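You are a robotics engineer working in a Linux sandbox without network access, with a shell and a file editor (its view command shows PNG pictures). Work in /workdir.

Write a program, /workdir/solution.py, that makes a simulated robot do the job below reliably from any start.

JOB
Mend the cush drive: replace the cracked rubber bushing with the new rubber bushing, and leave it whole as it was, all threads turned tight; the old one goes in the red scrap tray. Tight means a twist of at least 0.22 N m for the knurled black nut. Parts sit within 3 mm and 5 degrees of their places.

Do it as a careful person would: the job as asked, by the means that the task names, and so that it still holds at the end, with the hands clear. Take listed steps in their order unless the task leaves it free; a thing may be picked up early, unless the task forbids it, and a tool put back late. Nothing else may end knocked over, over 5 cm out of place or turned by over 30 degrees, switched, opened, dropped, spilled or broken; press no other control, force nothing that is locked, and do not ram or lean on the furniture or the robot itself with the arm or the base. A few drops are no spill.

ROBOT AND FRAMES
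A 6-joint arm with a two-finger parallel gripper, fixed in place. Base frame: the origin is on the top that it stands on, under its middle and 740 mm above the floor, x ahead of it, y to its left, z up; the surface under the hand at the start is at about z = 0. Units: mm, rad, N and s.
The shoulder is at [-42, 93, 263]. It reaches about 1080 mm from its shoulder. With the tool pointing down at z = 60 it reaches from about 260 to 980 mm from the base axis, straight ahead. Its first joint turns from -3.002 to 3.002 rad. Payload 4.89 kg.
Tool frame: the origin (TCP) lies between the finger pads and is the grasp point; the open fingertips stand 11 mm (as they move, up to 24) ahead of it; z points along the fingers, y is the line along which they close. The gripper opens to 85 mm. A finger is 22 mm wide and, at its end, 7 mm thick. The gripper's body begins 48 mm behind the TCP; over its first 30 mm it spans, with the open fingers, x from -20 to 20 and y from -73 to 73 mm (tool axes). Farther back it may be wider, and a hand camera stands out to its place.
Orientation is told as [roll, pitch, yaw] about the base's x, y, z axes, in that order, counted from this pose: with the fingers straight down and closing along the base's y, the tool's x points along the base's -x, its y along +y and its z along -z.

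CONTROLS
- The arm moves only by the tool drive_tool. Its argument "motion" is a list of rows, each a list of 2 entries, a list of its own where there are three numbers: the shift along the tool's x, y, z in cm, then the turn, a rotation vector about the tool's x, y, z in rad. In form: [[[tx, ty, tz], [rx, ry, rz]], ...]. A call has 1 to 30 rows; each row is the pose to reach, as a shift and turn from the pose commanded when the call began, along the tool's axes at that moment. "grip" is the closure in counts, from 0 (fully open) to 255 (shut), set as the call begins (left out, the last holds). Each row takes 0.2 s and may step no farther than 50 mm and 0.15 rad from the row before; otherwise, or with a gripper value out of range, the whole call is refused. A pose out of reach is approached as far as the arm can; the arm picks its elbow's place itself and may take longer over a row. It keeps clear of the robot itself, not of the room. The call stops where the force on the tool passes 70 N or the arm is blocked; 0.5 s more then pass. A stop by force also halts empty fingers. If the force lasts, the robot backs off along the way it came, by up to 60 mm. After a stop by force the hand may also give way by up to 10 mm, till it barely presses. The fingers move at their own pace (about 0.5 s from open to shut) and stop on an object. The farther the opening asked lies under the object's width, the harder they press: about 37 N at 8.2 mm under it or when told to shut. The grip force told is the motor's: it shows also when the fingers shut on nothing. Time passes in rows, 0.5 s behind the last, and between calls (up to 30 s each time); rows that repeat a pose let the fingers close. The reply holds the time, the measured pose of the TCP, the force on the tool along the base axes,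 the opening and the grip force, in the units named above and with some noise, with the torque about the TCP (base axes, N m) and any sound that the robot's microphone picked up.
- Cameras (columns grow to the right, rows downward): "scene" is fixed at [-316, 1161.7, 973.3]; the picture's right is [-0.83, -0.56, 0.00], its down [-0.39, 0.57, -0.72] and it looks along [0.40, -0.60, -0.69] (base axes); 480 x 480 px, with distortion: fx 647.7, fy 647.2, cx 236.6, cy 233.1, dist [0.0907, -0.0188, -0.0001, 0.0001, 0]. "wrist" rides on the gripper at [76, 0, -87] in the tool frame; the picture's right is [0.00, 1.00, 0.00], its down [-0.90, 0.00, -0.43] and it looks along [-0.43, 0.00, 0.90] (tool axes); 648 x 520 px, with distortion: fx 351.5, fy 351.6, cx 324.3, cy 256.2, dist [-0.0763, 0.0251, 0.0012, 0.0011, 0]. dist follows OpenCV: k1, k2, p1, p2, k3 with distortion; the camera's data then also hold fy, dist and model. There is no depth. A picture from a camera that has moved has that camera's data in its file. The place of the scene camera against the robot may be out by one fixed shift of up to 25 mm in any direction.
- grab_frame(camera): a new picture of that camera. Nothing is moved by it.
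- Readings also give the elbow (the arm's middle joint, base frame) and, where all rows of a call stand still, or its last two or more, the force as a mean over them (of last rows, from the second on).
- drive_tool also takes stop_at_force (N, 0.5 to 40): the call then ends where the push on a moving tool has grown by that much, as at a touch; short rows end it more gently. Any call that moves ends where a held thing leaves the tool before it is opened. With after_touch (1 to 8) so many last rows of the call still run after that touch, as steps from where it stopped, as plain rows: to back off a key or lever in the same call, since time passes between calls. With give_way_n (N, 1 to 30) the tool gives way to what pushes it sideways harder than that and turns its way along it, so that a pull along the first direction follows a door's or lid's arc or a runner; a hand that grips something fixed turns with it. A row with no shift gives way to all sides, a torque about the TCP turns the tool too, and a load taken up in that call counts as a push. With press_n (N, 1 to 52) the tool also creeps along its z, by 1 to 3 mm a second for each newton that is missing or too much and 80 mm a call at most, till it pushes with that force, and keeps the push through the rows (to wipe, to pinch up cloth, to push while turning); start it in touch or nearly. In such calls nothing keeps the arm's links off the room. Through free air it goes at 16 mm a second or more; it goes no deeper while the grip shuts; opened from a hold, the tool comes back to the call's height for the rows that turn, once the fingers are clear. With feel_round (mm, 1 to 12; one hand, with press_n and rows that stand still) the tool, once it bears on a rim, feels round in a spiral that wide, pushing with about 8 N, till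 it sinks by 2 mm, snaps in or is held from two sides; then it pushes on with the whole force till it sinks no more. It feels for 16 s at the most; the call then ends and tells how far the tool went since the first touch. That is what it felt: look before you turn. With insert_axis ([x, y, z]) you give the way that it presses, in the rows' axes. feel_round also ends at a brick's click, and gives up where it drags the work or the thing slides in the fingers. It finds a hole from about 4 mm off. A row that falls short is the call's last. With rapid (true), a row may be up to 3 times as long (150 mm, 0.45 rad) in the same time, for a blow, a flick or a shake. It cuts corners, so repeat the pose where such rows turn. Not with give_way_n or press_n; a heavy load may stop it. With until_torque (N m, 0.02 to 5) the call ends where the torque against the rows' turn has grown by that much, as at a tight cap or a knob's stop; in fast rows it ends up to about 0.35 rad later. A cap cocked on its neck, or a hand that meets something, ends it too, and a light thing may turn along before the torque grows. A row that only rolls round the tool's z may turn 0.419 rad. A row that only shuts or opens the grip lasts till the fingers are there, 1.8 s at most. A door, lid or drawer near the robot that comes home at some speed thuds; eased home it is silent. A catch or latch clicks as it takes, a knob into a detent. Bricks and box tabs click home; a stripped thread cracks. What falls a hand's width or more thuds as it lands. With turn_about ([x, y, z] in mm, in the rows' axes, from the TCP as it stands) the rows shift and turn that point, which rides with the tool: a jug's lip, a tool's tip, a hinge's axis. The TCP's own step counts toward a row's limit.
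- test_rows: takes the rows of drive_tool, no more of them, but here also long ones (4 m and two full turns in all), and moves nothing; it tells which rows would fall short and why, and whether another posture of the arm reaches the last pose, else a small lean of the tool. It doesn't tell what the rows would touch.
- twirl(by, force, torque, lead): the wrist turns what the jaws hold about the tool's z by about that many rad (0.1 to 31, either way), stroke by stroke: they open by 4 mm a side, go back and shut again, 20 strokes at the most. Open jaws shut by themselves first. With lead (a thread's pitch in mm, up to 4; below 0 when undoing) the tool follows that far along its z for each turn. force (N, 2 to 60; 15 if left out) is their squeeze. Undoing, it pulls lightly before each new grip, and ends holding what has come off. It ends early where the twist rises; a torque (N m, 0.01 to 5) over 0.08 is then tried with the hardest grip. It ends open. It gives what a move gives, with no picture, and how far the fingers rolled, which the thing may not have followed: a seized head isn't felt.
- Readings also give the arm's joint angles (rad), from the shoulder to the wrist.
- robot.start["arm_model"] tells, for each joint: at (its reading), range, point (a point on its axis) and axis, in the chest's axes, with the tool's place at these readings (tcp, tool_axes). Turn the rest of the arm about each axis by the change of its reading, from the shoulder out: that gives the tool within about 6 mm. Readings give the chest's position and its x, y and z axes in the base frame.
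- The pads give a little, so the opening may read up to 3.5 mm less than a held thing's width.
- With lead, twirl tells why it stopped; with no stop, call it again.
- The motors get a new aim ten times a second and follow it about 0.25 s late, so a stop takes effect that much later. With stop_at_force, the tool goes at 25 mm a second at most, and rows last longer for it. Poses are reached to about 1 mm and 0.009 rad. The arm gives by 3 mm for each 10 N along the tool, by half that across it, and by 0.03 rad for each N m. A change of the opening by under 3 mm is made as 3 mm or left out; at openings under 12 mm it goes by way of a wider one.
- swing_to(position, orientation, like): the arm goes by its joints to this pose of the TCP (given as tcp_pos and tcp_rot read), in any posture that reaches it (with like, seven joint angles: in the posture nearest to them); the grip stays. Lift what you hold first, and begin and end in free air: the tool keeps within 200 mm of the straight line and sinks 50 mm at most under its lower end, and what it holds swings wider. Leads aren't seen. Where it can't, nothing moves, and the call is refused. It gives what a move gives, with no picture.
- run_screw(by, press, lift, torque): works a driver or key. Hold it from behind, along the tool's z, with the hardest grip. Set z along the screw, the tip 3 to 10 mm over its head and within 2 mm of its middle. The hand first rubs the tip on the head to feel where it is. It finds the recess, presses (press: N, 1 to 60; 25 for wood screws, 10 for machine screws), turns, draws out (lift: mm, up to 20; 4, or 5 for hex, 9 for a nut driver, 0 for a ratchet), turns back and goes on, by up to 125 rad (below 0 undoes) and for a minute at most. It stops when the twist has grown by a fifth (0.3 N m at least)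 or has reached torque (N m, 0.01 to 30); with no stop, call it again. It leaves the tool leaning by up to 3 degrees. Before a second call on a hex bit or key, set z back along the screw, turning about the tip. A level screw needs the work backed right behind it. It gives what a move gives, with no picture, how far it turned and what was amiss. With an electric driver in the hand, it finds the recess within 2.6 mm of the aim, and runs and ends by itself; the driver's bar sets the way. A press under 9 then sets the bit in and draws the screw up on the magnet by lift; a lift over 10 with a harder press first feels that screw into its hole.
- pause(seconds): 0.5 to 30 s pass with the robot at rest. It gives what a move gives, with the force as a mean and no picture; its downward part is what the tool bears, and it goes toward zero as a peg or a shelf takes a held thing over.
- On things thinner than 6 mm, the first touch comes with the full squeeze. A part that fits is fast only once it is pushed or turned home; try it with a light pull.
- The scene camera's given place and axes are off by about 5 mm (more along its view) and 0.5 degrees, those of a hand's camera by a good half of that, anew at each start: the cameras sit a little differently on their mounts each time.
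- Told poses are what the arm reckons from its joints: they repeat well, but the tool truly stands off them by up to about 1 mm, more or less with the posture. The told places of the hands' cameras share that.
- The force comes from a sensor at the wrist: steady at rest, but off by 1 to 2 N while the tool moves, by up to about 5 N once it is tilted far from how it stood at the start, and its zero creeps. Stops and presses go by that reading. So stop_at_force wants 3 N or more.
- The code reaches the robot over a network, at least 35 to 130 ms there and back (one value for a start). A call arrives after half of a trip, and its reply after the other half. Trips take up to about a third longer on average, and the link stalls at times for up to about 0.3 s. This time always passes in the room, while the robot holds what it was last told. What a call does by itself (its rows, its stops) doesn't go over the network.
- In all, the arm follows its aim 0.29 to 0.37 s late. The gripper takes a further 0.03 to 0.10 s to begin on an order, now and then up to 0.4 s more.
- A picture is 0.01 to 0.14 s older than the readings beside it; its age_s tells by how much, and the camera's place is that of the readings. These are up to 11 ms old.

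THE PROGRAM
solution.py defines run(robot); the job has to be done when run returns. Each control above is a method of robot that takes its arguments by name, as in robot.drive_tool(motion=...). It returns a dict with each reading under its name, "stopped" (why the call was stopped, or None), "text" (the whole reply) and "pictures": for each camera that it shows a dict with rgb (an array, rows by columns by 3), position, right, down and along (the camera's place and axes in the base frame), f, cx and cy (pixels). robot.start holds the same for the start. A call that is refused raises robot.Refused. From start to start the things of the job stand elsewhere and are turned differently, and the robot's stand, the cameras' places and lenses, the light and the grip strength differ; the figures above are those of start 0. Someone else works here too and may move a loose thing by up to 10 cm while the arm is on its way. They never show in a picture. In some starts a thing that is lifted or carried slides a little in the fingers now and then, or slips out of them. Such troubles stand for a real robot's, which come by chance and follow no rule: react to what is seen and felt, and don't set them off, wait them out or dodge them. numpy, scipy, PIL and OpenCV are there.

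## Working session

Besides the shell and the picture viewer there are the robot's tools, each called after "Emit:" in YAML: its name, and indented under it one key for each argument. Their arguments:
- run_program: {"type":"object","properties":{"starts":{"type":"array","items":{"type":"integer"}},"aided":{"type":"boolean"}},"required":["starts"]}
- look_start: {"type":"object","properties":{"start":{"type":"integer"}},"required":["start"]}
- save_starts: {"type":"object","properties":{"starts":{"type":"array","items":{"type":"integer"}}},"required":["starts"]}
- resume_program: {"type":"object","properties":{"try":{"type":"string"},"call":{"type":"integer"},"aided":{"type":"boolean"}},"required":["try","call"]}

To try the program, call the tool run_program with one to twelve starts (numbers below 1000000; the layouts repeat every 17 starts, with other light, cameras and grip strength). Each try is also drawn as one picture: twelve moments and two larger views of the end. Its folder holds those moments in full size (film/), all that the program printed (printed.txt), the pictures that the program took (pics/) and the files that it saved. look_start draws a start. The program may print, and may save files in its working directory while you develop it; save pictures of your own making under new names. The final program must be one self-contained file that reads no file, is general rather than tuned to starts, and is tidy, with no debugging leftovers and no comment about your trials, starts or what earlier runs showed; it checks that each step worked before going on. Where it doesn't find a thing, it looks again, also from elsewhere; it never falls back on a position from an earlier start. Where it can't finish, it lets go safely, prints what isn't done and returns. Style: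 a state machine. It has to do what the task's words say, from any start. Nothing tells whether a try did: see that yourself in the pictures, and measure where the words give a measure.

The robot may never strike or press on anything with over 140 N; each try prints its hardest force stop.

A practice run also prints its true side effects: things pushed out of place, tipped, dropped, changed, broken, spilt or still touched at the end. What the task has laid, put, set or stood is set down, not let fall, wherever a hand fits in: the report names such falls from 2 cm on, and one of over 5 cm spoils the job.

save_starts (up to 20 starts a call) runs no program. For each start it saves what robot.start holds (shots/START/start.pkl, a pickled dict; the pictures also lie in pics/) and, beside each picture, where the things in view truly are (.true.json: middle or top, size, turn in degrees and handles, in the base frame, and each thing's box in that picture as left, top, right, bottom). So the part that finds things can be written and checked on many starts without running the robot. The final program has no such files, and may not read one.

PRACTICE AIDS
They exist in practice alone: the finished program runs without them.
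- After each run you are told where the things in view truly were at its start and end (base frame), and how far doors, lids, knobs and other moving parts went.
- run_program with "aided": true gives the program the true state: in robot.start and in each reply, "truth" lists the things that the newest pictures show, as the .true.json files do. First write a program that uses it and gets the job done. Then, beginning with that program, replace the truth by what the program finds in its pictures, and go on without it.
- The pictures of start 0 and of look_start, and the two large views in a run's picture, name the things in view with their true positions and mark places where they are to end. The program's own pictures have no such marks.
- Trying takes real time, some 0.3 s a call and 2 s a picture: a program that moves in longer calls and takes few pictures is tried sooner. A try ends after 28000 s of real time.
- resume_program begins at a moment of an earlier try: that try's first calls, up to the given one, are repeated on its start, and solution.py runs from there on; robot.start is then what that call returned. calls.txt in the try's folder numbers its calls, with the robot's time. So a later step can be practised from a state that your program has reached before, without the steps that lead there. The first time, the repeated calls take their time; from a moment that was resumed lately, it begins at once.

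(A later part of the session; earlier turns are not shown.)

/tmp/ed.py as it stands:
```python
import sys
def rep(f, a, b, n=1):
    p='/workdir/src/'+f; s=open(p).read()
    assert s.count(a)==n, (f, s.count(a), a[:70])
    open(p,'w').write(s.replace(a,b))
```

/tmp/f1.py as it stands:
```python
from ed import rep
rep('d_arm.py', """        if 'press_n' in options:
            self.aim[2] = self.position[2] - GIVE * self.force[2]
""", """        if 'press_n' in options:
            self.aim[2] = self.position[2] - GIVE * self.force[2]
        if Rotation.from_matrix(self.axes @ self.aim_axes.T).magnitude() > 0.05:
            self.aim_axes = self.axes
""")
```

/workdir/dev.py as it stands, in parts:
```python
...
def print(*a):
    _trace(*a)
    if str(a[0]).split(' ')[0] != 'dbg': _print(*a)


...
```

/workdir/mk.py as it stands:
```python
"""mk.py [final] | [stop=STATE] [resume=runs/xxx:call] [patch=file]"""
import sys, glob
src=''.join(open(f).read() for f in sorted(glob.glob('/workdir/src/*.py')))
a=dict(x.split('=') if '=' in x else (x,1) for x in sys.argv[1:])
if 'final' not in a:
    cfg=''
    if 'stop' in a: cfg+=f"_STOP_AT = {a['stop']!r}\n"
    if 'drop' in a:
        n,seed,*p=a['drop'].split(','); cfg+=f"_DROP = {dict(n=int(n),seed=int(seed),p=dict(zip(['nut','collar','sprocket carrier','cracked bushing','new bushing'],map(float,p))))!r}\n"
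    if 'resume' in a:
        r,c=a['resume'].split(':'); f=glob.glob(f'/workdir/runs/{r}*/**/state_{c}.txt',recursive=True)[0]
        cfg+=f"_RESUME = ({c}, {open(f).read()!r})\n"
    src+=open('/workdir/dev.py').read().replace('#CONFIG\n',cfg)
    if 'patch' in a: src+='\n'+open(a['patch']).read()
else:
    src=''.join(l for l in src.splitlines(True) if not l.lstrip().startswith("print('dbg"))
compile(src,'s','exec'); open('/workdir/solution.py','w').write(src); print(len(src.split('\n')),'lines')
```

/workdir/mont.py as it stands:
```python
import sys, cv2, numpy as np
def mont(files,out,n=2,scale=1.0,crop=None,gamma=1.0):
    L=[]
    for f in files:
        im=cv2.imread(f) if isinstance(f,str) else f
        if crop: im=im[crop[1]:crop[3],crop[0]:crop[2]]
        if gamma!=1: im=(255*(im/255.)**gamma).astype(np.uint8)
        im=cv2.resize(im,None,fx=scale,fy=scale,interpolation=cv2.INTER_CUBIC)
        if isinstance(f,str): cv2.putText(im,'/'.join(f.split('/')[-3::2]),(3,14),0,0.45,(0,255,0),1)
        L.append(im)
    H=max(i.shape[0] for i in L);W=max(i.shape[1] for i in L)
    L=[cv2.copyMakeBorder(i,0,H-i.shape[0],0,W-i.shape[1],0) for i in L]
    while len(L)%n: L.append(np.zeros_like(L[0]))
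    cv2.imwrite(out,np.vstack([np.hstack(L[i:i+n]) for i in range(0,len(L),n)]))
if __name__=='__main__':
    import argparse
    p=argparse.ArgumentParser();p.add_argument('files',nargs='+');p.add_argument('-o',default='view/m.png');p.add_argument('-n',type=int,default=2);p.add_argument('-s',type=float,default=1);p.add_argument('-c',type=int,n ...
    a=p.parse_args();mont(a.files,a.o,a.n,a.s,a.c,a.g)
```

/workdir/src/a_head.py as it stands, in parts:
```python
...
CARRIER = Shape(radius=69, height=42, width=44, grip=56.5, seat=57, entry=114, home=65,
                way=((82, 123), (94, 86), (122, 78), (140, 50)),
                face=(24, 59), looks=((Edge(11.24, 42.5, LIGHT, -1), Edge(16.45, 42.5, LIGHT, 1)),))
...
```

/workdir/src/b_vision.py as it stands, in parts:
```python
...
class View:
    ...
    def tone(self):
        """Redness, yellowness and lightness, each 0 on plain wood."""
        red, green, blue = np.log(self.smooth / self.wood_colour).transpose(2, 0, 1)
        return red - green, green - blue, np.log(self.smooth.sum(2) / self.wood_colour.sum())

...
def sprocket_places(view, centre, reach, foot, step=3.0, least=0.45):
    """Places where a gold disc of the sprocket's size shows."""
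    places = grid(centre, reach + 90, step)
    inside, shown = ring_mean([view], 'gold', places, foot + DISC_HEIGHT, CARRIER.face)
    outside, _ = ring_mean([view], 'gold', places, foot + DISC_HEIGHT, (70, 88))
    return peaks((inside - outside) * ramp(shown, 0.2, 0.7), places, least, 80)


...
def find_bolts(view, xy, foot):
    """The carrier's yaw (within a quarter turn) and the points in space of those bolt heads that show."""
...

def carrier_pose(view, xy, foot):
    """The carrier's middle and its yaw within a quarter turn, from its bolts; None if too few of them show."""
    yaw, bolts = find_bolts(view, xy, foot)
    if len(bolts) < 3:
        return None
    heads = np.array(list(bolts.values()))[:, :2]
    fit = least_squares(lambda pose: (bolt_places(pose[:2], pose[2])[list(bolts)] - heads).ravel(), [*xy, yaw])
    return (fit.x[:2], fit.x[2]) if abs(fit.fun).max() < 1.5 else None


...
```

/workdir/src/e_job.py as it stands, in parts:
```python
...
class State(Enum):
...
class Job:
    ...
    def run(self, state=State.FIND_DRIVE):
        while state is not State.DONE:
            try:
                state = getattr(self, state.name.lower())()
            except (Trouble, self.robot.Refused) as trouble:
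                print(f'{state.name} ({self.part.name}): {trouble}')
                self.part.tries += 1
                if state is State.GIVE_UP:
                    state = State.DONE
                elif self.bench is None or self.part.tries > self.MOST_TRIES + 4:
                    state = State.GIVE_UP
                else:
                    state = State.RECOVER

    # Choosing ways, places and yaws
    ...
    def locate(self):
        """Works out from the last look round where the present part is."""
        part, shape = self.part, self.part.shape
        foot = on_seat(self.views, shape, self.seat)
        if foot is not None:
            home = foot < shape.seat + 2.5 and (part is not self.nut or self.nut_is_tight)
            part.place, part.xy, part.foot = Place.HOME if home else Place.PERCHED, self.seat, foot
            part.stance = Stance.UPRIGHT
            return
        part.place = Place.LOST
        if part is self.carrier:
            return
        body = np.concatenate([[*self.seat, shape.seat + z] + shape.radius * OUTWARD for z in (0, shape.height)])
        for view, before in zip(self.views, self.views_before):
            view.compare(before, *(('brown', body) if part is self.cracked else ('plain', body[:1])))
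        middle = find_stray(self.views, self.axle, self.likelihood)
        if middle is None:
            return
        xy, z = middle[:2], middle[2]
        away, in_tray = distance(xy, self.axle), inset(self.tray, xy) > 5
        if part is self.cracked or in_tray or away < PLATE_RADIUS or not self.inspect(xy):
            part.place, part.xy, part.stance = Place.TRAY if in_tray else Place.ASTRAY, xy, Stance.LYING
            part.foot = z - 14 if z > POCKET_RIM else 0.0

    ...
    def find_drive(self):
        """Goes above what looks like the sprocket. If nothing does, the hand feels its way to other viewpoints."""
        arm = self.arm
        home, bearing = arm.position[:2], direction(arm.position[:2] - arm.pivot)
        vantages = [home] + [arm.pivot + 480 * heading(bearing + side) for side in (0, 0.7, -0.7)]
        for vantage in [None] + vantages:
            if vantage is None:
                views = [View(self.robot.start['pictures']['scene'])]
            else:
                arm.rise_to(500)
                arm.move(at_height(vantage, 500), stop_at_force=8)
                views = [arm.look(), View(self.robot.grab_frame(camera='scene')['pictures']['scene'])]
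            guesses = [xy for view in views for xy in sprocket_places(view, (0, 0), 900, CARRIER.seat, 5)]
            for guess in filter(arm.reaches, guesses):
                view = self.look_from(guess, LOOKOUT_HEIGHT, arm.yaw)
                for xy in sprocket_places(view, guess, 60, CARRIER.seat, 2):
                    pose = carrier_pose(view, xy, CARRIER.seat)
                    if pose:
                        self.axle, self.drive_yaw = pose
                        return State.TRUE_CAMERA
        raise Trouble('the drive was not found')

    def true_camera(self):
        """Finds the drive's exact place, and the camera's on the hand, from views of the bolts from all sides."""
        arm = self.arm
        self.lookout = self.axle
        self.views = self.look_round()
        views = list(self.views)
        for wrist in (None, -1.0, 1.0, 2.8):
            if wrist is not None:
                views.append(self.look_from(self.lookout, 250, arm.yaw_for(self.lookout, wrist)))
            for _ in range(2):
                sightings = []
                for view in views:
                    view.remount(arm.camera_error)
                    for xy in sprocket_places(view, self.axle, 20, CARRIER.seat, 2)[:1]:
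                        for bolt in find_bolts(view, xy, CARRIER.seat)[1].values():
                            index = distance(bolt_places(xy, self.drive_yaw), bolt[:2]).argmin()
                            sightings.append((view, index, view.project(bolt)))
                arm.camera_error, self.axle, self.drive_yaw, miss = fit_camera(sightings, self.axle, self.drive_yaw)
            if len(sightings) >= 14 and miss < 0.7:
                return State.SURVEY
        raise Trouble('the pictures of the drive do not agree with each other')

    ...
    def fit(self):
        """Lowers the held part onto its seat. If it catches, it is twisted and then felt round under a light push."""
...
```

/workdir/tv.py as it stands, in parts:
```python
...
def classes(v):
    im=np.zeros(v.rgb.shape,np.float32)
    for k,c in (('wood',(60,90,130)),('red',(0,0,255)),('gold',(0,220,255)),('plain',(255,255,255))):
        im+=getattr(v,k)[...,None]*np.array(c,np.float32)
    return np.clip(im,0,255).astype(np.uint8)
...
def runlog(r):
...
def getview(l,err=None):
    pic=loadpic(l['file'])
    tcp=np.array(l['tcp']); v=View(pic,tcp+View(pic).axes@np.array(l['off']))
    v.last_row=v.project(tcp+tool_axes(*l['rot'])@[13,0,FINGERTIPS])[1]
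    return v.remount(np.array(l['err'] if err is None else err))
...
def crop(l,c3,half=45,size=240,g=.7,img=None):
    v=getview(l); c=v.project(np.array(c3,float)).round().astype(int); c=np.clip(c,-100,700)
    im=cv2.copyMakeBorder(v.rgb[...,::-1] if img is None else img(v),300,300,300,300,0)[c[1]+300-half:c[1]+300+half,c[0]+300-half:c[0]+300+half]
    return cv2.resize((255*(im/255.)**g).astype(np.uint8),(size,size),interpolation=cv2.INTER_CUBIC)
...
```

```bash
cd /workdir && (cd /tmp && python3 f1.py) && ls runs/045_start69/pics | head -50; cat tv.py; cat /tmp/v3.py | head -60
```

```text
000_scene.json
000_scene.png
000_wrist.json
000_wrist.png
002_wrist.json
002_wrist.png
006_wrist.json
006_wrist.png
007_scene.json
007_scene.png
009_wrist.json
009_wrist.png
011_wrist.json
011_wrist.png
016_wrist.json
016_wrist.png
017_scene.json
017_scene.png
019_wrist.json
019_wrist.png
021_wrist.json
021_wrist.png
026_wrist.json
026_wrist.png
027_scene.json
027_scene.png
029_wrist.json
029_wrist.png
031_wrist.json
031_wrist.png
036_wrist.json
036_wrist.png
037_scene.json
037_scene.png
041_wrist.json
041_wrist.png
"""offline helpers"""
import json, glob, pickle, numpy as np, cv2, os
np.set_printoptions(precision=2,suppress=True,linewidth=170)
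_src=''.join(open(f).read() for f in sorted(glob.glob('/workdir/src/[a-y]_*.py')))
exec(compile(_src,'main','exec'))
def loadpic(path):
    path=path.replace('.png','')
    d=json.load(open(path+'.json')); d['rgb']=cv2.imread(path+'.png')[:,:,::-1].copy(); return d
def truth(s):
    return {t['name']:t for f in ('scene','wrist') for t in json.load(open(f'/workdir/shots/{s}/pics/000_{f}.true.json'))['things']}
def classes(v):
    im=np.zeros(v.rgb.shape,np.float32)
    for k,c in (('wood',(60,90,130)),('red',(0,0,255)),('gold',(0,220,255)),('plain',(255,255,255))):
        im+=getattr(v,k)[...,None]*np.array(c,np.float32)
    return np.clip(im,0,255).astype(np.uint8)
from mont import mont
SH={'nut':NUT,'collar':COLLAR,'sprocket carrier':CARRIER,'cracked bushing':BUSHING,'new bushing':BUSHING,'':NUT}
NAMES = {'nut': 'knurled black nut', 'collar': 'axle collar', 'sprocket carrier': 'gold sprocket carrier','cracked bushing': 'cracked rubber bushing', 'new bushing': 'new rubber bushing','':'knurled black nut'}
def runlog(r):
    d=glob.glob(f'/workdir/runs/{r}*')[0] if not os.path.isdir(r) else r
    L=[json.loads(l) for l in open(d+'/log.jsonl')]
    F=sorted([f for f in glob.glob(d+'/pics/*.png') if not os.path.basename(f).startswith('000')],key=lambda f:int(os.path.basename(f).split('_')[0]))
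    k=0
    for l in L:
        while k<len(F):
            f=F[k]; k+=1
            if l['cam'] not in os.path.basename(f): continue
            if l['cam']=='scene': l['file']=f; break
            j=json.load(open(f[:-4]+'.json'))
            if distance(np.array(l['tcp'])+tool_axes(*l['rot'])@[76,0,-87],j['position'])<15: l['file']=f; break
    L=[l for l in L if 'file' in l]
    for l in L: l['dir']=d; l['T']={t['name']:t for t in l['truth']}
    return {l['n']:l for l in L}
def getview(l,err=None):
    pic=loadpic(l['file'])
    tcp=np.array(l['tcp']); v=View(pic,tcp+View(pic).axes@np.array(l['off']))
    v.last_row=v.project(tcp+tool_axes(*l['rot'])@[13,0,FINGERTIPS])[1]
    return v.remount(np.array(l['err'] if err is None else err))
def over(v,shape,feet,half=55,s=4,g=.7):
    c=v.project(feet[0]+[0,0,shape.height/2 if shape is not CARRIER else 42]).round().astype(int); im=cv2.copyMakeBorder(v.rgb[...,::-1],200,200,200,200,0)
    im=im[c[1]+200-half:c[1]+200+half,c[0]+200-half:c[0]+200+half]; im=cv2.resize((255*(im/255.)**g).astype(np.uint8),None,fx=s,fy=s,interpolation=cv2.INTER_CUBIC)
    for foot,col in zip(feet,((0,255,0),(0,0,255),(255,0,0))):
        for e,o in [(e,OUTWARD) for e in shape.looks[0]]:
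            for u in (v.project(foot+e.radius*o+[0,0,e.height])-c+half+.5)*s-.5: cv2.circle(im,(int(round(u[0])),int(round(u[1]))),1,col,-1)
    return im

def radii(v,sh,foot):
    out=[]
    for e in sh.looks[0]:
        r=np.arange(e.radius-2,e.radius+2,.1); p=np.array([v.sample(v.channels[e.channel],foot+x*OUTWARD+[0,0,e.height])[0] for x in r])
        d=e.sign*(p[4:]-p[:-4]); out.append(round(float(np.median(r[2:-2][d.argmax(0)])),2))
    return out
def crop(l,c3,half=45,size=240,g=.7,img=None):
    v=getview(l); c=v.project(np.array(c3,float)).round().astype(int); c=np.clip(c,-100,700)
    im=cv2.copyMakeBorder(v.rgb[...,::-1] if img is None else img(v),300,300,300,300,0)[c[1]+300-half:c[1]+300+half,c[0]+300-half:c[0]+300+half]
    return cv2.resize((255*(im/255.)**g).astype(np.uint8),(size,size),interpolation=cv2.INTER_CUBIC)
def sheet(ims,n,out='view/a.png'):
    ims=list(ims); ims+=[ims[0]*0]*(-len(ims)%n); cv2.imwrite(out,np.vstack([np.hstack(ims[i:i+n]) for i in range(0,len(ims),n)]))
import sys; sys.path.insert(0,'/workdir')
from tv import *
def benchmap(r,n0,pts=(),S=1.5):
    L=runlog(r); ls=[l for l in L.values() if l['state']=='REVIEW' and l['n']<n0][-6:]
    views=[getview(l) for l in ls]; drive=np.array(ls[0]['axle']); b=Bench(drive,views)
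    im=np.zeros((*b.bare.shape,3),np.uint8); im[b.bare]=(60,90,130); im[b.from_edge<0]+=np.uint8(40); im[b.from_bulky==0]=(255,200,200); im[b.red]=(0,0,255)
    im=cv2.resize(im,None,fx=3,fy=3,interpolation=0)
    px=lambda xy: tuple(int(v) for v in ((np.array(xy)-b.places[0,0])/4*3)[::-1])
    T={}
    for l in L.values(): T.update(l['T'])
    t=T['leaflet']; c=np.array(t['centre'][:2]); u=heading(np.radians(t['yaw'])); n=heading(np.radians(t['yaw'])+QUARTER)
    cv2.polylines(im,[np.array([px(c+a*210*u+k*96*n) for a,k in ((1,1),(1,-1),(-1,-1),(-1,1))])],True,(0,255,0),1)
    cv2.polylines(im,[np.array([px(drive+min(f,700)*heading(s)) for f,s in zip(b.free_run,b.SIDES)])],True,(0,255,255),1)
    cv2.circle(im,px(drive),60,(0,255,255),1); cv2.circle(im,px((0,0)),50,(255,0,255),2)
    for p,rad in pts: cv2.circle(im,px(p),int(rad*.75),(255,0,0),2)
    return im,b
if __name__=='__main__':
    a,_=benchmap('042_start60',264,[((531,-65),10),((556,20),10),((627,233),50)])
    c,_=benchmap('042_start29',471,[((511,-120),69)])
    sheet([a,c],2)
```

```bash
cd /workdir && cat > /tmp/f2.py <<'E'
import sys; sys.path.insert(0,'/workdir')
from tv import *
L=runlog('045_start69'); ims=[]
for n in (2,8):
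    v=getview(L[n]); print('wood',v.wood_colour)
    P=sprocket_places(v,(530,-315),60,CARRIER.seat,2); print(P)
    for xy in P:
        print(find_bolts(v,xy,CARRIER.seat), carrier_pose(v,xy,CARRIER.seat))
    ims+= [v.rgb[...,::-1], classes(v)]
v=getview(L[8])
y=lambda v: cv2.cvtColor((np.clip(v.tone[1]*200+110,0,255)).astype(np.uint8),cv2.COLOR_GRAY2BGR)
c=[crop(L[8],(534,-315,94),75,432,1),crop(L[8],(534,-315,94),75,432,1,y),crop(L[8],(534,-315,94),75,432,1,classes)]
cv2.imwrite('view/a.png',np.vstack([np.hstack(ims[2:]),np.hstack(c)]))
E
python3 /tmp/f2.py
```

```text
wood [160.39 125.85  85.68]
[array([ 532., -317.])]
(np.float64(0.767944870877505), {0: array([ 531.41, -276.64,   96.4 ]), 1: array([ 490.59, -317.28,   96.4 ]), 2: array([ 531.4 , -358.42,   96.4 ]), 3: array([ 571.93, -317.37,   96.4 ])}) None
wood [158.58 124.49  84.8 ]
[array([ 532., -317.])]
(np.float64(0.8028514559173916), {0: array([ 531.6 , -276.86,   96.4 ]), 1: array([ 490.82, -317.53,   96.4 ]), 2: array([ 531.54, -358.71,   96.4 ]), 3: array([ 572.18, -317.73,   96.4 ])}) None
```

View /workdir/view/a.png

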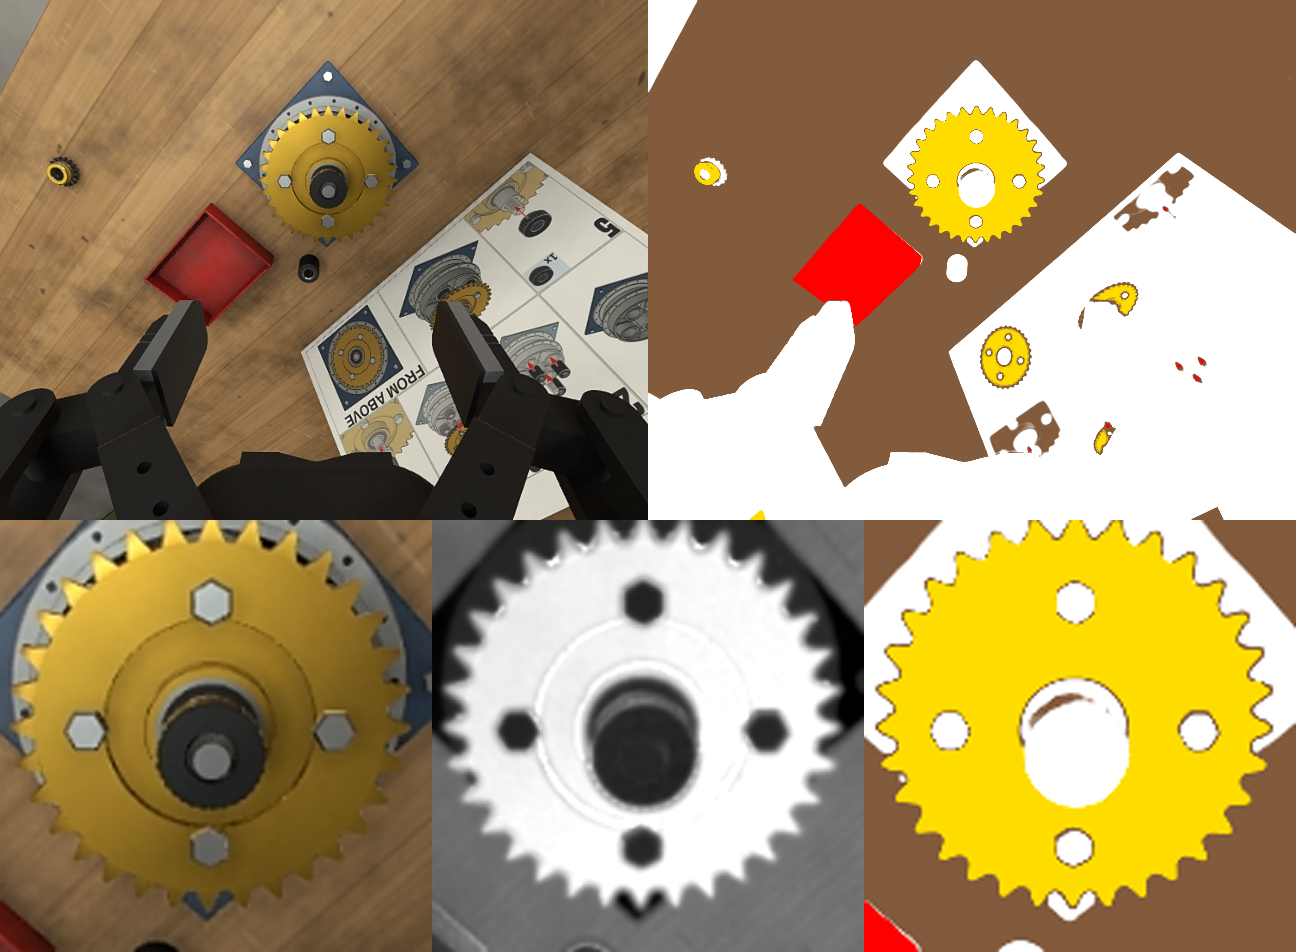

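```bash
cd /workdir && grep -h "^axle" runs/0*/trace.txt | sed 's/.*cam //; s/tray.*//' | sort -u | python3 -c "
import sys,re,numpy as np
A=np.array([[float(x) for x in re.findall(r'-?\d+\.?\d*',l)] for l in sys.stdin if len(re.findall(r'-?\d+\.?\d*',l))==6]); print(len(A)); np.set_printoptions(precision=1,suppress=True); print(A.mean(0),A.std(0),A.min(0),A.max(0)); print(np.sort(A[:,2]))"; cat runs/045_start69/pics/002_wrist.json; cat runs/045_start69/pics/000_wrist.json; head -c 600 runs/045_start69/log.jsonl
```

```text
89
[-0.   0.1 -2.8 -2.4  1.1  0.3] [1.7 1.6 3.3 2.8 3.7 1.6] [-4.7 -2.5 -9.9 -8.2 -6.1 -4.8] [ 3.4  3.4  5.9  3.4 14.1  3.7]
[-9.9 -9.8 -9.5 -8.5 -8.4 -8.3 -8.2 -8.1 -8.  -5.8 -5.8 -5.8 -5.8 -5.7
 -5.7 -5.7 -5.7 -5.6 -5.6 -5.5 -5.4 -5.3 -5.  -5.  -4.9 -4.8 -4.7 -4.7
 -4.7 -4.6 -4.6 -4.4 -3.9 -3.8 -3.8 -3.7 -3.3 -3.2 -3.2 -3.1 -3.  -2.6
 -2.5 -2.4 -2.4 -2.3 -2.2 -2.1 -2.  -1.9 -1.8 -1.8 -1.7 -1.6 -1.6 -1.6
 -1.5 -1.5 -1.5 -1.4 -1.4 -1.4 -1.4 -1.4 -1.4 -1.3 -1.3 -1.2 -1.1 -1.1
 -1.1 -1.  -1.  -0.9 -0.3  0.1  0.3  0.5  0.5  0.6  1.1  1.1  3.4  3.6
  3.7  3.9  4.8  5.   5.9]
{"position": [438.4, -305.2, 426.6], "right": [0.0006, 1.0, -0.001], "down": [0.9028, -0.0001, 0.4301], "along": [0.4301, -0.0012, -0.9028], "f": 351.5, "cx": 324.3, "cy": 256.2, "fy": 351.6, "dist": [-0.0763, 0.0251, 0.0012, 0.0011, 0], "model": "radial", "age_s": 0.05}{"position": [284.5, -389.2, 510.1], "right": [0.0008, 1.0, -0.0007], "down": [0.9028, -0.0004, 0.4301], "along": [0.4301, -0.001, -0.9028], "f": 351.5, "cx": 324.3, "cy": 256.2, "fy": 351.6, "dist": [-0.0763, 0.0251, 0.0012, 0.0011, 0], "model": "radial", "age_s": 0.021}{"n": 2, "state": "FIND_DRIVE", "part": "nut", "goal": "BENCH", "cam": "wrist", "tcp": [515.2, -304.8, 340.1], "rot": [0.0, 0.0, 0.0], "width": 85.1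, "err": [0.0, 0.0, 0.0, 0.0, 0.0, 0.0], "off": [-0.62266253309131, -31.76950097864977, -110.94940783500134], "hang": 0.0, "axle": null, "yaw": null, "pocket": null, "moves": 8, "truth": [{"name": "new rubber bushing", "centre": [671.0, -338.0, 16.0], "size": [28.0, 28.0, 32.0], "yaw": 127.0, "tilt": 0, "foot_top_z": [0.0, 32.0]}, {"name": "gold sprocket carrier", "centre": [534.0, -315.0, 78.0], "size": [138.0, 138.0, 42.0], "yaw": -45.0, "tilt": 
```

```bash
cd /tmp && cat > /tmp/f3.py <<'E'
from ed import rep
rep('b_vision.py', "def carrier_pose(view, xy, foot):", "def carrier_pose(view, xy, foot, slack=1.5):")
rep('b_vision.py', "if abs(fit.fun).max() < 1.5 else None", "if abs(fit.fun).max() < slack else None")
rep('e_job.py', "pose = carrier_pose(view, xy, CARRIER.seat)\n", "pose = carrier_pose(view, xy, CARRIER.seat, slack=4.5)\n")
rep('e_job.py', """            if len(sightings) >= 14 and miss < 0.7:""", """            print('dbg calib', len(sightings), round(miss, 2))
            if len(sightings) >= 14 and miss < 0.7:""")
E
python3 f3.py; cd /workdir; cat > /tmp/m1.py <<'E'
import glob,re,sys,collections,numpy as np
D=collections.defaultdict(list)
for f in sorted(sum([glob.glob(f'/workdir/runs/{p}*/trace.txt') for p in sys.argv[1:]],[])):
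    part='';state='';run=f.split('/')[-2]; pend=None
    for l in open(f):
        m=re.match(r'== (\w+) (.*) \(after',l)
        if m: state,part=m.groups()
        if l.startswith('dbg seat'): pend=float(l.split()[2]); off=l.split('[')[1]
        if l.startswith('-- ') and pend is not None:
            on='HOME' in l.split('[')[0] or 'PERCHED' in l.split('[')[0]
            D['seat',part,on].append((pend,run))
            if on: D['seat dz',part].append((float(off.strip(']\n').split()[2]),run))
            pend=None
        if l.startswith('dbg stray'): D['stray',part,'None' not in l].append((float(l.split()[2]),run))
        if l.startswith('dbg hover'): D['hover',part].append((float(l.split()[2]),run))
        if l.startswith('dbg make_out') and 'UPRIGHT' in l and state in('PICK_UP','REVIEW'):
            t=l.split(); D['share',part].append((float(t[2]),run)); D['warmth',part].append((float(t[3]),run)); D['light',part].append((float(t[4]),run))
        if l.startswith('dbg warmth'): w=sorted(eval(l[11:])); D['cracked margin',].append((round(w[-1]-w[-2],2),run))
        if l.startswith('dbg calib'): D['calib n',].append((int(l.split()[2]),run)); D['calib miss',].append((float(l.split()[3]),run))
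for k in sorted(D,key=str):
    v=sorted(D[k]); print(k,len(v),'low',[x for x,_ in v[:4]],v[0][1],'med',v[len(v)//2][0],'high',[x for x,_ in v[-4:]],v[-1][1])
E
ls runs | cut -d_ -f1 | uniq -c | tail -14; python3 /tmp/m1.py 040 043 044
```

```text
      1 032
      1 033
     10 034
      9 035
      9 036
     10 037
      8 038
      2 039
      6 040
      6 041
      2 042
      2 043
     12 044
      1 045
('cracked margin',) 11 low [0.33, 0.34, 0.35, 0.36] 044_start64 med 0.36 high [0.37, 0.37, 0.38, 0.38] 044_start70
('hover', 'collar') 62 low [0.0, 0.6, 0.64, 0.64] 040_start47 med 0.85 high [0.93, 0.94, 0.94, 0.97] 040_start46
('hover', 'new bushing') 12 low [0.0, 0.79, 1.0, 1.0] 044_start63 med 1.0 high [1.0, 1.0, 1.0, 1.0] 044_start74
('hover', 'nut') 23 low [0.0, 0.58, 0.58, 0.6] 044_start72 med 0.7 high [0.81, 0.82, 0.83, 0.85] 044_start64
('hover', 'sprocket carrier') 26 low [0.09, 0.09, 1.0, 1.0] 043_start37 med 1.0 high [1.0, 1.0, 1.0, 1.0] 044_start74
('light', 'collar') 118 low [-0.32, -0.32, -0.29, -0.25] 040_start33 med 0.2 high [0.87, 0.89, 0.89, 0.94] 044_start67
('light', 'new bushing') 13 low [-1.13, -1.03, -0.98, -0.88] 044_start71 med -0.77 high [-0.67, -0.65, -0.58, -0.58] 044_start74
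('light', 'nut') 51 low [-1.37, -1.31, -1.22, -1.22] 044_start71 med -0.73 high [-0.46, -0.45, -0.45, -0.44] 044_start64
('seat dz', 'collar') 11 low [0.0, 0.5, 0.5, 0.5] 044_start66 med 1.0 high [1.0, 1.0, 1.5, 2.0] 044_start74
('seat dz', 'new bushing') 11 low [-1.0, -0.5, -0.5, -0.5] 044_start63 med 0.0 high [0.0, 0.0, 0.5, 0.5] 044_start71
('seat dz', 'nut') 10 low [-0.5, 0.0, 0.0, 0.5] 044_start63 med 0.5 high [0.5, 0.5, 0.5, 0.5] 044_start74
('seat dz', 'sprocket carrier') 11 low [-1.0, 0.0, 0.0, 0.0] 044_start64 med 0.5 high [0.5, 1.0, 1.0, 1.0] 044_start73
('seat', 'collar', False) 144 low [0.23, 0.24, 0.25, 0.25] 040_start37 med 0.29 high [0.31, 0.31, 0.32, 0.32] 040_start37
('seat', 'collar', True) 11 low [0.74, 0.76, 0.79, 0.8] 044_start74 med 0.81 high [0.85, 0.86, 0.86, 0.87] 044_start73
('seat', 'cracked bushing', False) 11 low [0.14, 0.14, 0.15, 0.16] 044_start65 med 0.17 high [0.18, 0.19, 0.19, 0.23] 044_start71
('seat', 'new bushing', False) 1 low [0.15] 044_start63 med 0.15 high [0.15] 044_start63
('seat', 'new bushing', True) 11 low [0.9, 0.93, 0.94, 0.94] 044_start74 med 0.96 high [0.98, 0.98, 0.99, 0.99] 044_start70
('seat', 'nut', False) 49 low [0.14, 0.15, 0.15, 0.15] 040_start46 med 0.18 high [0.3, 0.31, 0.31, 0.31] 044_start65
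('seat', 'nut', True) 10 low [0.9, 0.9, 0.9, 0.9] 044_start64 med 0.91 high [0.91, 0.91, 0.91, 0.92] 044_start68
('seat', 'sprocket carrier', False) 42 low [0.07, 0.08, 0.08, 0.08] 043_start8 med 0.12 high [0.14, 0.14, 0.14, 0.16] 044_start67
('seat', 'sprocket carrier', True) 11 low [0.77, 0.78, 0.79, 0.8] 044_start66 med 0.8 high [0.8, 0.81, 0.81, 0.82] 044_start63
('share', 'collar') 118 low [0.66, 0.73, 0.74, 0.75] 040_start46 med 0.98 high [1.0, 1.0, 1.0, 1.0] 044_start74
('share', 'new bushing') 13 low [0.92, 0.94, 1.0, 1.0] 044_start74 med 1.0 high [1.0, 1.0, 1.0, 1.0] 044_start73
('share', 'nut') 51 low [0.76, 0.76, 0.82, 0.82] 040_start37 med 0.94 high [1.0, 1.0, 1.0, 1.0] 044_start68
('stray', 'collar', False) 26 low [0.45, 0.45, 0.45, 0.45] 040_start33 med 0.45 high [0.45, 0.45, 0.45, 0.45] 040_start47
('stray', 'collar', True) 121 low [0.45, 0.45, 0.46, 0.47] 040_start33 med 0.78 high [1.12, 1.12, 1.14, 1.16] 044_start71
('stray', 'cracked bushing', True) 11 low [1.04, 1.06, 1.06, 1.07] 044_start67 med 1.08 high [1.08, 1.08, 1.09, 1.12] 044_start65
('stray', 'new bushing', True) 1 low [0.98] 044_start63 med 0.98 high [0.98] 044_start63
('stray', 'nut', False) 1 low [0.45] 040_start37 med 0.45 high [0.45] 040_start37
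('stray', 'nut', True) 50 low [0.49, 0.58, 0.61, 0.63] 040_start37 med 0.95 high [1.23, 1.24, 1.24, 1.25] 043_start37
('warmth', 'collar') 118 low [-0.74, -0.7, -0.7, -0.69] 044_start63 med -0.61 high [-0.57, -0.57, -0.55, -0.55] 040_start33
('warmth', 'new bushing') 13 low [-0.63, -0.62, -0.62, -0.62] 044_start70 med -0.59 high [-0.58, -0.58, -0.58, -0.58] 044_start73
('warmth', 'nut') 51 low [-0.68, -0.68, -0.68, -0.67] 044_start66 med -0.63 high [-0.59, -0.59, -0.59, -0.59] 044_start73
```

```bash
cd /tmp && cat > /tmp/f4.py <<'E'
from ed import rep
rep('e_job.py', "home = foot < shape.seat + 2.5 and", "home = foot < shape.seat + 3.5 and")
rep('e_job.py', """                elif self.bench is None or self.part.tries > self.MOST_TRIES + 4:
                    state = State.GIVE_UP
                else:
                    state = State.RECOVER
""", """                elif self.part.tries > (self.MOST_TRIES + 4 if self.bench else 2):
                    state = State.GIVE_UP
                else:
                    state = State.RECOVER if self.bench else State.FIND_DRIVE
""")
E
python3 f4.py; cd /workdir; python3 mk.py
```

```text
1802 lines
```

Emit:
run_program:
  starts: [69,73,75,76,77,78,79,80]
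  aided: true

```text
start 69: the program ran to its end; ended at 523 s after 326 calls; force stops 0; side effects: none; picture: runs/046_start69/film.png
truly, at the start (base frame, mm): new rubber bushing middle [671.0, -338.0, 16.0], turned 127.0 degrees; black rubber bushing middle [492.0, -315.0, 61.0], turned -45.0 degrees; gold sprocket carrier middle [534.0, -315.0, 78.0], turned -45.0 degrees; axle collar middle [534.0, -315.0, 108.0], turned -45.0 degrees; knurled black nut middle [534.0, -315.0, 124.0], turned -45.0 degrees; cracked rubber bushing middle [534.0, -357.0, 61.0], turned -45.0 degrees; red scrap tray inside top [672.0, -474.0, 4.0], turned -45.0 degrees; blue brake shoes box middle [230.0, -308.0, 16.0], turned -43.0 degrees
truly, at the end (base frame, mm): new rubber bushing middle [534.0, -357.0, 61.0], turned 15.0 degrees; gold sprocket carrier middle [534.0, -315.0, 78.0], turned -45.0 degrees; axle collar middle [534.0, -315.0, 108.0], turned -30.0 degrees; knurled black nut middle [534.0, -315.0, 124.0], turned 110.0 degrees; cracked rubber bushing middle [672.0, -474.0, 20.0], turned -45.0 degrees; red scrap tray inside top [672.0, -474.0, 4.0], turned -45.0 degrees; leaflet middle [737.0, -140.0, 133.0], turned -43.0 degrees; red scrap tray middle [672.0, -474.0, 15.0], turned -45.0 degrees; blue brake shoes box middle [230.0, -308.0, 16.0], turned -43.0 degrees
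PARK (sprocket carrier): the part slipped out of the fingers
The cush drive is mended.

start 73: the program ran to its end; ended at 579 s after 345 calls; force stops 0; side effects: none; picture: runs/046_start73/film.png
truly, at the start (base frame, mm): new rubber bushing middle [463.0, -138.0, 16.0], turned -42.0 degrees; black rubber bushing middle [570.0, -115.0, 61.0], turned 0.0 degrees; black rubber bushing middle [570.0, -174.0, 61.0], turned 0.0 degrees; gold sprocket carrier middle [600.0, -145.0, 78.0], turned 0.0 degrees; axle collar middle [600.0, -145.0, 108.0], turned 0.0 degrees; knurled black nut middle [600.0, -145.0, 124.0], turned 0.0 degrees; red scrap tray inside top [810.0, -160.0, 4.0], turned 0.0 degrees; blue brake shoes box middle [380.0, -355.0, 16.0], turned 2.0 degrees
truly, at the end (base frame, mm): black rubber bushing middle [570.0, -174.0, 61.0], turned 0.0 degrees; gold sprocket carrier middle [600.0, -144.0, 78.0], turned 0.0 degrees; axle collar middle [600.0, -144.0, 108.0], turned -6.0 degrees; knurled black nut middle [600.0, -145.0, 124.0], turned 138.0 degrees; cracked rubber bushing middle [811.0, -158.0, 20.0], turned 0.0 degrees; red scrap tray inside top [810.0, -160.0, 4.0], turned 0.0 degrees; red scrap tray middle [810.0, -160.0, 15.0], turned 0.0 degrees; leaflet middle [709.0, 156.0, 133.0], turned 7.0 degrees; blue brake shoes box middle [380.0, -355.0, 16.0], turned 2.0 degrees
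PICK_UP (new bushing): it has been moved
The cush drive is mended.

start 75: the program ran to its end; ended at 596 s after 362 calls; force stops 0; side effects: none; picture: runs/046_start75/film.png
truly, at the start (base frame, mm): new rubber bushing middle [525.0, -417.0, 16.0], turned -74.0 degrees; black rubber bushing middle [463.0, -357.0, 61.0], turned 135.0 degrees; gold sprocket carrier middle [421.0, -357.0, 78.0], turned 135.0 degrees; axle collar middle [421.0, -357.0, 108.0], turned 135.0 degrees; knurled black nut middle [421.0, -357.0, 124.0], turned 135.0 degrees; cracked rubber bushing middle [421.0, -315.0, 61.0], turned 135.0 degrees; red scrap tray inside top [283.0, -198.0, 4.0], turned 135.0 degrees; small yellow marked gear middle [414.0, -25.0, 9.0], turned 130.0 degrees; red scrap tray middle [283.0, -198.0, 15.0], turned 135.0 degrees
truly, at the end (base frame, mm): black rubber bushing middle [463.0, -357.0, 61.0], turned 135.0 degrees; gold sprocket carrier middle [421.0, -357.0, 78.0], turned 135.0 degrees; axle collar middle [421.0, -357.0, 108.0], turned 150.0 degrees; knurled black nut middle [421.0, -357.0, 124.0], turned -95.0 degrees; cracked rubber bushing middle [280.0, -199.0, 20.0], turned 135.0 degrees; red scrap tray inside top [283.0, -198.0, 4.0], turned 135.0 degrees; leaflet middle [247.0, -491.0, 133.0], turned 136.0 degrees; red scrap tray middle [283.0, -198.0, 15.0], turned 135.0 degrees; blue brake shoes box middle [725.0, -364.0, 16.0], turned 137.0 degrees
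PICK_UP (new bushing): it has been moved
The cush drive is mended.

start 76: the program ran to its end; ended at 554 s after 327 calls; force stops 0; side effects: none; picture: runs/046_start76/film.png
truly, at the start (base frame, mm): new rubber bushing middle [257.0, -360.0, 16.0], turned -82.0 degrees; black rubber bushing middle [463.0, -357.0, 61.0], turned 135.0 degrees; gold sprocket carrier middle [421.0, -357.0, 78.0], turned 135.0 degrees; axle collar middle [421.0, -357.0, 108.0], turned 135.0 degrees; knurled black nut middle [421.0, -357.0, 124.0], turned 135.0 degrees; red scrap tray inside top [283.0, -198.0, 4.0], turned 135.0 degrees; red scrap tray middle [283.0, -198.0, 15.0], turned 135.0 degrees; small yellow marked gear middle [414.0, -25.0, 9.0], turned 130.0 degrees
truly, at the end (base frame, mm): black rubber bushing middle [463.0, -357.0, 61.0], turned 135.0 degrees; gold sprocket carrier middle [421.0, -357.0, 78.0], turned 135.0 degrees; axle collar middle [421.0, -357.0, 108.0], turned 135.0 degrees; knurled black nut middle [421.0, -357.0, 124.0], turned -142.0 degrees; cracked rubber bushing middle [283.0, -197.0, 20.0], turned 135.0 degrees; red scrap tray inside top [283.0, -198.0, 4.0], turned 135.0 degrees; red scrap tray middle [283.0, -198.0, 15.0], turned 135.0 degrees; leaflet middle [139.0, -546.0, 133.0], turned 148.0 degrees; blue brake shoes box middle [725.0, -364.0, 16.0], turned 137.0 degrees
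The cush drive is mended.

start 77: the program ran to its end; ended at 540 s after 339 calls; force stops 0; side effects: none; picture: runs/046_start77/film.png
truly, at the start (base frame, mm): new rubber bushing middle [561.0, -194.0, 16.0], turned 79.0 degrees; black rubber bushing middle [534.0, -273.0, 61.0], turned -45.0 degrees; black rubber bushing middle [492.0, -315.0, 61.0], turned -45.0 degrees; gold sprocket carrier middle [534.0, -315.0, 78.0], turned -45.0 degrees; axle collar middle [534.0, -315.0, 108.0], turned -45.0 degrees; knurled black nut middle [534.0, -315.0, 124.0], turned -45.0 degrees; red scrap tray inside top [672.0, -474.0, 4.0], turned -45.0 degrees; blue brake shoes box middle [230.0, -308.0, 16.0], turned -43.0 degrees
truly, at the end (base frame, mm): black rubber bushing middle [534.0, -273.0, 61.0], turned -45.0 degrees; black rubber bushing middle [492.0, -315.0, 61.0], turned -45.0 degrees; gold sprocket carrier middle [534.0, -315.0, 78.0], turned -45.0 degrees; axle collar middle [534.0, -315.0, 108.0], turned -60.0 degrees; knurled black nut middle [534.0, -315.0, 124.0], turned 47.0 degrees; cracked rubber bushing middle [672.0, -475.0, 20.0], turned -45.0 degrees; red scrap tray inside top [672.0, -474.0, 4.0], turned -45.0 degrees; red scrap tray middle [672.0, -474.0, 15.0], turned -45.0 degrees; leaflet middle [812.0, -148.0, 133.0], turned -62.0 degrees; blue brake shoes box middle [230.0, -308.0, 16.0], turned -43.0 degrees
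The cush drive is mended.

start 78: the program ran to its end; ended at 651 s after 403 calls; force stops 0; side effects: none; picture: runs/046_start78/film.png
truly, at the start (base frame, mm): new rubber bushing middle [893.0, -121.0, 16.0], turned -179.0 degrees; black rubber bushing middle [630.0, -85.0, 61.0], turned -180.0 degrees; black rubber bushing middle [630.0, -25.0, 61.0], turned -180.0 degrees; gold sprocket carrier middle [600.0, -55.0, 78.0], turned -180.0 degrees; axle collar middle [600.0, -55.0, 108.0], turned -180.0 degrees; knurled black nut middle [600.0, -55.0, 124.0], turned -180.0 degrees; red scrap tray inside top [390.0, -40.0, 4.0], turned -180.0 degrees; red scrap tray middle [390.0, -40.0, 15.0], turned -180.0 degrees; leaflet middle [660.0, -318.0, 133.0], turned 174.0 degrees
truly, at the end (base frame, mm): black rubber bushing middle [630.0, -85.0, 61.0], turned 180.0 degrees; black rubber bushing middle [630.0, -25.0, 61.0], turned -180.0 degrees; gold sprocket carrier middle [600.0, -55.0, 78.0], turned -180.0 degrees; axle collar middle [600.0, -55.0, 108.0], turned -138.0 degrees; knurled black nut middle [600.0, -55.0, 124.0], turned -31.0 degrees; cracked rubber bushing middle [390.0, -40.0, 20.0], turned -180.0 degrees; red scrap tray inside top [390.0, -40.0, 4.0], turned -180.0 degrees; leaflet middle [660.0, -318.0, 133.0], turned 174.0 degrees; red scrap tray middle [390.0, -40.0, 15.0], turned -180.0 degrees; blue brake shoes box middle [820.0, 155.0, 16.0], turned -178.0 degrees
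FIT (sprocket carrier): the part slipped out of the fingers
FIT (collar): the part slipped out of the fingers
The cush drive is mended.

start 79: the program ran to its end; ended at 528 s after 325 calls; force stops 0; side effects: none; picture: runs/046_start79/film.png
truly, at the start (base frame, mm): new rubber bushing middle [745.0, 52.0, 16.0], turned -122.0 degrees; black rubber bushing middle [630.0, 125.0, 61.0], turned 180.0 degrees; gold sprocket carrier middle [600.0, 95.0, 78.0], turned 180.0 degrees; axle collar middle [600.0, 95.0, 108.0], turned 180.0 degrees; knurled black nut middle [600.0, 95.0, 124.0], turned 180.0 degrees; red scrap tray inside top [390.0, 110.0, 4.0], turned 180.0 degrees; red scrap tray middle [390.0, 110.0, 15.0], turned 180.0 degrees; leaflet middle [689.0, -173.0, 133.0], turned -165.0 degrees
truly, at the end (base frame, mm): black rubber bushing middle [630.0, 125.0, 61.0], turned 180.0 degrees; gold sprocket carrier middle [600.0, 95.0, 78.0], turned -180.0 degrees; axle collar middle [600.0, 95.0, 108.0], turned 165.0 degrees; knurled black nut middle [600.0, 95.0, 124.0], turned -28.0 degrees; cracked rubber bushing middle [389.0, 109.0, 20.0], turned -180.0 degrees; red scrap tray inside top [390.0, 110.0, 4.0], turned 180.0 degrees; leaflet middle [689.0, -173.0, 133.0], turned -165.0 degrees; red scrap tray middle [390.0, 110.0, 15.0], turned 180.0 degrees; blue brake shoes box middle [820.0, 305.0, 16.0], turned -178.0 degrees
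The cush drive is mended.

start 80: the program ran to its end; ended at 591 s after 391 calls; force stops 0; side effects: none; picture: runs/046_start80/film.png
truly, at the start (base frame, mm): new rubber bushing middle [645.0, -273.0, 16.0], turned 76.0 degrees; black rubber bushing middle [534.0, -357.0, 61.0], turned 135.0 degrees; gold sprocket carrier middle [492.0, -357.0, 78.0], turned 135.0 degrees; axle collar middle [492.0, -357.0, 108.0], turned 135.0 degrees; knurled black nut middle [492.0, -357.0, 124.0], turned 135.0 degrees; red scrap tray inside top [354.0, -198.0, 4.0], turned 135.0 degrees; red scrap tray middle [354.0, -198.0, 15.0], turned 135.0 degrees; leaflet middle [312.0, -566.0, 133.0], turned 118.0 degrees
truly, at the end (base frame, mm): black rubber bushing middle [534.0, -357.0, 61.0], turned 135.0 degrees; gold sprocket carrier middle [492.0, -357.0, 78.0], turned 134.0 degrees; axle collar middle [491.0, -357.0, 108.0], turned 135.0 degrees; knurled black nut middle [492.0, -357.0, 124.0], turned -57.0 degrees; cracked rubber bushing middle [348.0, -190.0, 18.0], turned 121.0 degrees; red scrap tray inside top [354.0, -198.0, 4.0], turned 135.0 degrees; leaflet middle [312.0, -566.0, 133.0], turned 118.0 degrees; red scrap tray middle [354.0, -198.0, 15.0], turned 135.0 degrees; blue brake shoes box middle [796.0, -364.0, 16.0], turned 137.0 degrees
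SCRAP (cracked bushing): the part slipped out of the fingers
PICK_UP (new bushing): it has been moved
The cush drive is mended.
```

```bash
cd /workdir; python3 /tmp/m1.py 046 | grep -E "calib|seat dz|cracked m|True\)"; grep -h "^axle" runs/046*/trace.txt | cut -c1-120
```

```text
('calib miss',) 8 low [0.1, 0.11, 0.11, 0.11] 046_start75 med 0.11 high [0.11, 0.12, 0.14, 0.15] 046_start80
('calib n',) 8 low [21, 21, 21, 21] 046_start75 med 21 high [21, 22, 22, 22] 046_start79
('cracked margin',) 8 low [0.33, 0.35, 0.36, 0.37] 046_start75 med 0.37 high [0.37, 0.37, 0.38, 0.39] 046_start78
('seat dz', 'collar') 8 low [0.5, 0.5, 0.5, 1.0] 046_start73 med 1.0 high [1.0, 1.5, 1.5, 1.5] 046_start77
('seat dz', 'new bushing') 8 low [-0.5, -0.5, -0.5, 0.0] 046_start73 med 0.0 high [0.0, 0.5, 0.5, 0.5] 046_start80
('seat dz', 'nut') 8 low [0.0, 0.0, 0.5, 0.5] 046_start73 med 0.5 high [0.5, 0.5, 0.5, 1.0] 046_start76
('seat dz', 'sprocket carrier') 8 low [-0.5, 0.0, 0.0, 0.5] 046_start75 med 1.0 high [1.0, 1.0, 1.0, 1.0] 046_start79
('seat', 'collar', True) 8 low [0.74, 0.79, 0.81, 0.82] 046_start80 med 0.84 high [0.84, 0.87, 0.87, 0.88] 046_start77
('seat', 'new bushing', True) 8 low [0.9, 0.93, 0.95, 0.95] 046_start75 med 0.96 high [0.96, 0.99, 1.0, 1.0] 046_start77
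('seat', 'nut', True) 8 low [0.88, 0.91, 0.91, 0.92] 046_start75 med 0.92 high [0.92, 0.92, 0.93, 0.93] 046_start78
('seat', 'sprocket carrier', True) 8 low [0.78, 0.8, 0.81, 0.81] 046_start75 med 0.81 high [0.81, 0.81, 0.82, 0.82] 046_start78
('stray', 'collar', True) 9 low [0.87, 0.92, 0.97, 0.98] 046_start78 med 1.1 high [1.12, 1.12, 1.13, 1.14] 046_start75
('stray', 'cracked bushing', True) 9 low [0.73, 1.02, 1.08, 1.08] 046_start80 med 1.08 high [1.08, 1.1, 1.1, 1.25] 046_start80
('stray', 'new bushing', True) 3 low [0.93, 0.96, 0.98] 046_start80 med 0.96 high [0.93, 0.96, 0.98] 046_start73
('stray', 'nut', True) 8 low [1.18, 1.19, 1.19, 1.21] 046_start79 med 1.21 high [1.21, 1.22, 1.24, 1.25] 046_start77
axle [533.95, -314.54] yaw 44.76 cam [  2.4   3.  -10.5] [-4.   2.   0.6] tray [ 672.5 -475. ] new [ 672.  -339.1]
axle [600.1, -144.21] yaw 0.3 cam [-0.5 -0.5 -2.6] [-6.3  0.5  0.3] tray [ 811.1 -157.2] new [ 462.1 -138.7]
axle [420.82, -356.12] yaw 45.33 cam [-2.3 -1.2  0.2] [-1.7  0.4  0.8] tray [ 279.8 -197.1] new [ 525.6 -416.1]
axle [421.21, -357.24] yaw 44.72 cam [0.2 1.2 1.5] [-4.4 -2.8 -1.4] tray [ 282.7 -197.7] new [ 256.3 -359.5]
axle [534.26, -314.83] yaw 44.65 cam [-1.  -0.7 -4.4] [-1.1  2.6  1.9] tray [ 672.8 -474.3] new [ 562.8 -192.6]
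axle [600.05, -55.15] yaw -0.06 cam [-0.   0.8 -1.2] [-1.8  3.7  1.8] tray [389.  -40.2] new [ 894. -122.]
axle [600.07, 95.45] yaw -0.01 cam [ 3.3  2.2 -5.9] [ 3.2 -2.3 -1.8] tray [389.1 110.5] new [746.3  52.2]
axle [491.28, -356.72] yaw 45.11 cam [ 2.3 -1.4 -6.3] [-9.   0.2 -0.9] tray [ 351.8 -197.2] new [ 645.8 -271.6]
```

Emit:
save_starts:
  starts: [100,101,102,103,104,105,106,107,108,109,110,111,112,113,114,115,116,117,118,119]

```text
shots/100: start.pkl, pics/000_scene.true.json, pics/000_wrist.true.json
shots/101: start.pkl, pics/000_scene.true.json, pics/000_wrist.true.json
shots/102: start.pkl, pics/000_scene.true.json, pics/000_wrist.true.json
shots/103: start.pkl, pics/000_scene.true.json, pics/000_wrist.true.json
shots/104: start.pkl, pics/000_scene.true.json, pics/000_wrist.true.json
shots/105: start.pkl, pics/000_scene.true.json, pics/000_wrist.true.json
shots/106: start.pkl, pics/000_scene.true.json, pics/000_wrist.true.json
shots/107: start.pkl, pics/000_scene.true.json, pics/000_wrist.true.json
shots/108: start.pkl, pics/000_scene.true.json, pics/000_wrist.true.json
shots/109: start.pkl, pics/000_scene.true.json, pics/000_wrist.true.json
shots/110: start.pkl, pics/000_scene.true.json, pics/000_wrist.true.json
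shots/111: start.pkl, pics/000_scene.true.json, pics/000_wrist.true.json
shots/112: start.pkl, pics/000_scene.true.json, pics/000_wrist.true.json
shots/113: start.pkl, pics/000_scene.true.json, pics/000_wrist.true.json
shots/114: start.pkl, pics/000_scene.true.json, pics/000_wrist.true.json
shots/115: start.pkl, pics/000_scene.true.json, pics/000_wrist.true.json
shots/116: start.pkl, pics/000_scene.true.json, pics/000_wrist.true.json
shots/117: start.pkl, pics/000_scene.true.json, pics/000_wrist.true.json
shots/118: start.pkl, pics/000_scene.true.json, pics/000_wrist.true.json
shots/119: start.pkl, pics/000_scene.true.json, pics/000_wrist.true.json
```

Emit:
save_starts:
  starts: [120,121,122,123,124,125,126,127,128,129,130,131,132,133,134,135,136,137,138,139]

```text
shots/120: start.pkl, pics/000_scene.true.json, pics/000_wrist.true.json
shots/121: start.pkl, pics/000_scene.true.json, pics/000_wrist.true.json
shots/122: start.pkl, pics/000_scene.true.json, pics/000_wrist.true.json
shots/123: start.pkl, pics/000_scene.true.json, pics/000_wrist.true.json
shots/124: start.pkl, pics/000_scene.true.json, pics/000_wrist.true.json
shots/125: start.pkl, pics/000_scene.true.json, pics/000_wrist.true.json
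shots/126: start.pkl, pics/000_scene.true.json, pics/000_wrist.true.json
shots/127: start.pkl, pics/000_scene.true.json, pics/000_wrist.true.json
shots/128: start.pkl, pics/000_scene.true.json, pics/000_wrist.true.json
shots/129: start.pkl, pics/000_scene.true.json, pics/000_wrist.true.json
shots/130: start.pkl, pics/000_scene.true.json, pics/000_wrist.true.json
shots/131: start.pkl, pics/000_scene.true.json, pics/000_wrist.true.json
shots/132: start.pkl, pics/000_scene.true.json, pics/000_wrist.true.json
shots/133: start.pkl, pics/000_scene.true.json, pics/000_wrist.true.json
shots/134: start.pkl, pics/000_scene.true.json, pics/000_wrist.true.json
shots/135: start.pkl, pics/000_scene.true.json, pics/000_wrist.true.json
shots/136: start.pkl, pics/000_scene.true.json, pics/000_wrist.true.json
shots/137: start.pkl, pics/000_scene.true.json, pics/000_wrist.true.json
shots/138: start.pkl, pics/000_scene.true.json, pics/000_wrist.true.json
shots/139: start.pkl, pics/000_scene.true.json, pics/000_wrist.true.json
```

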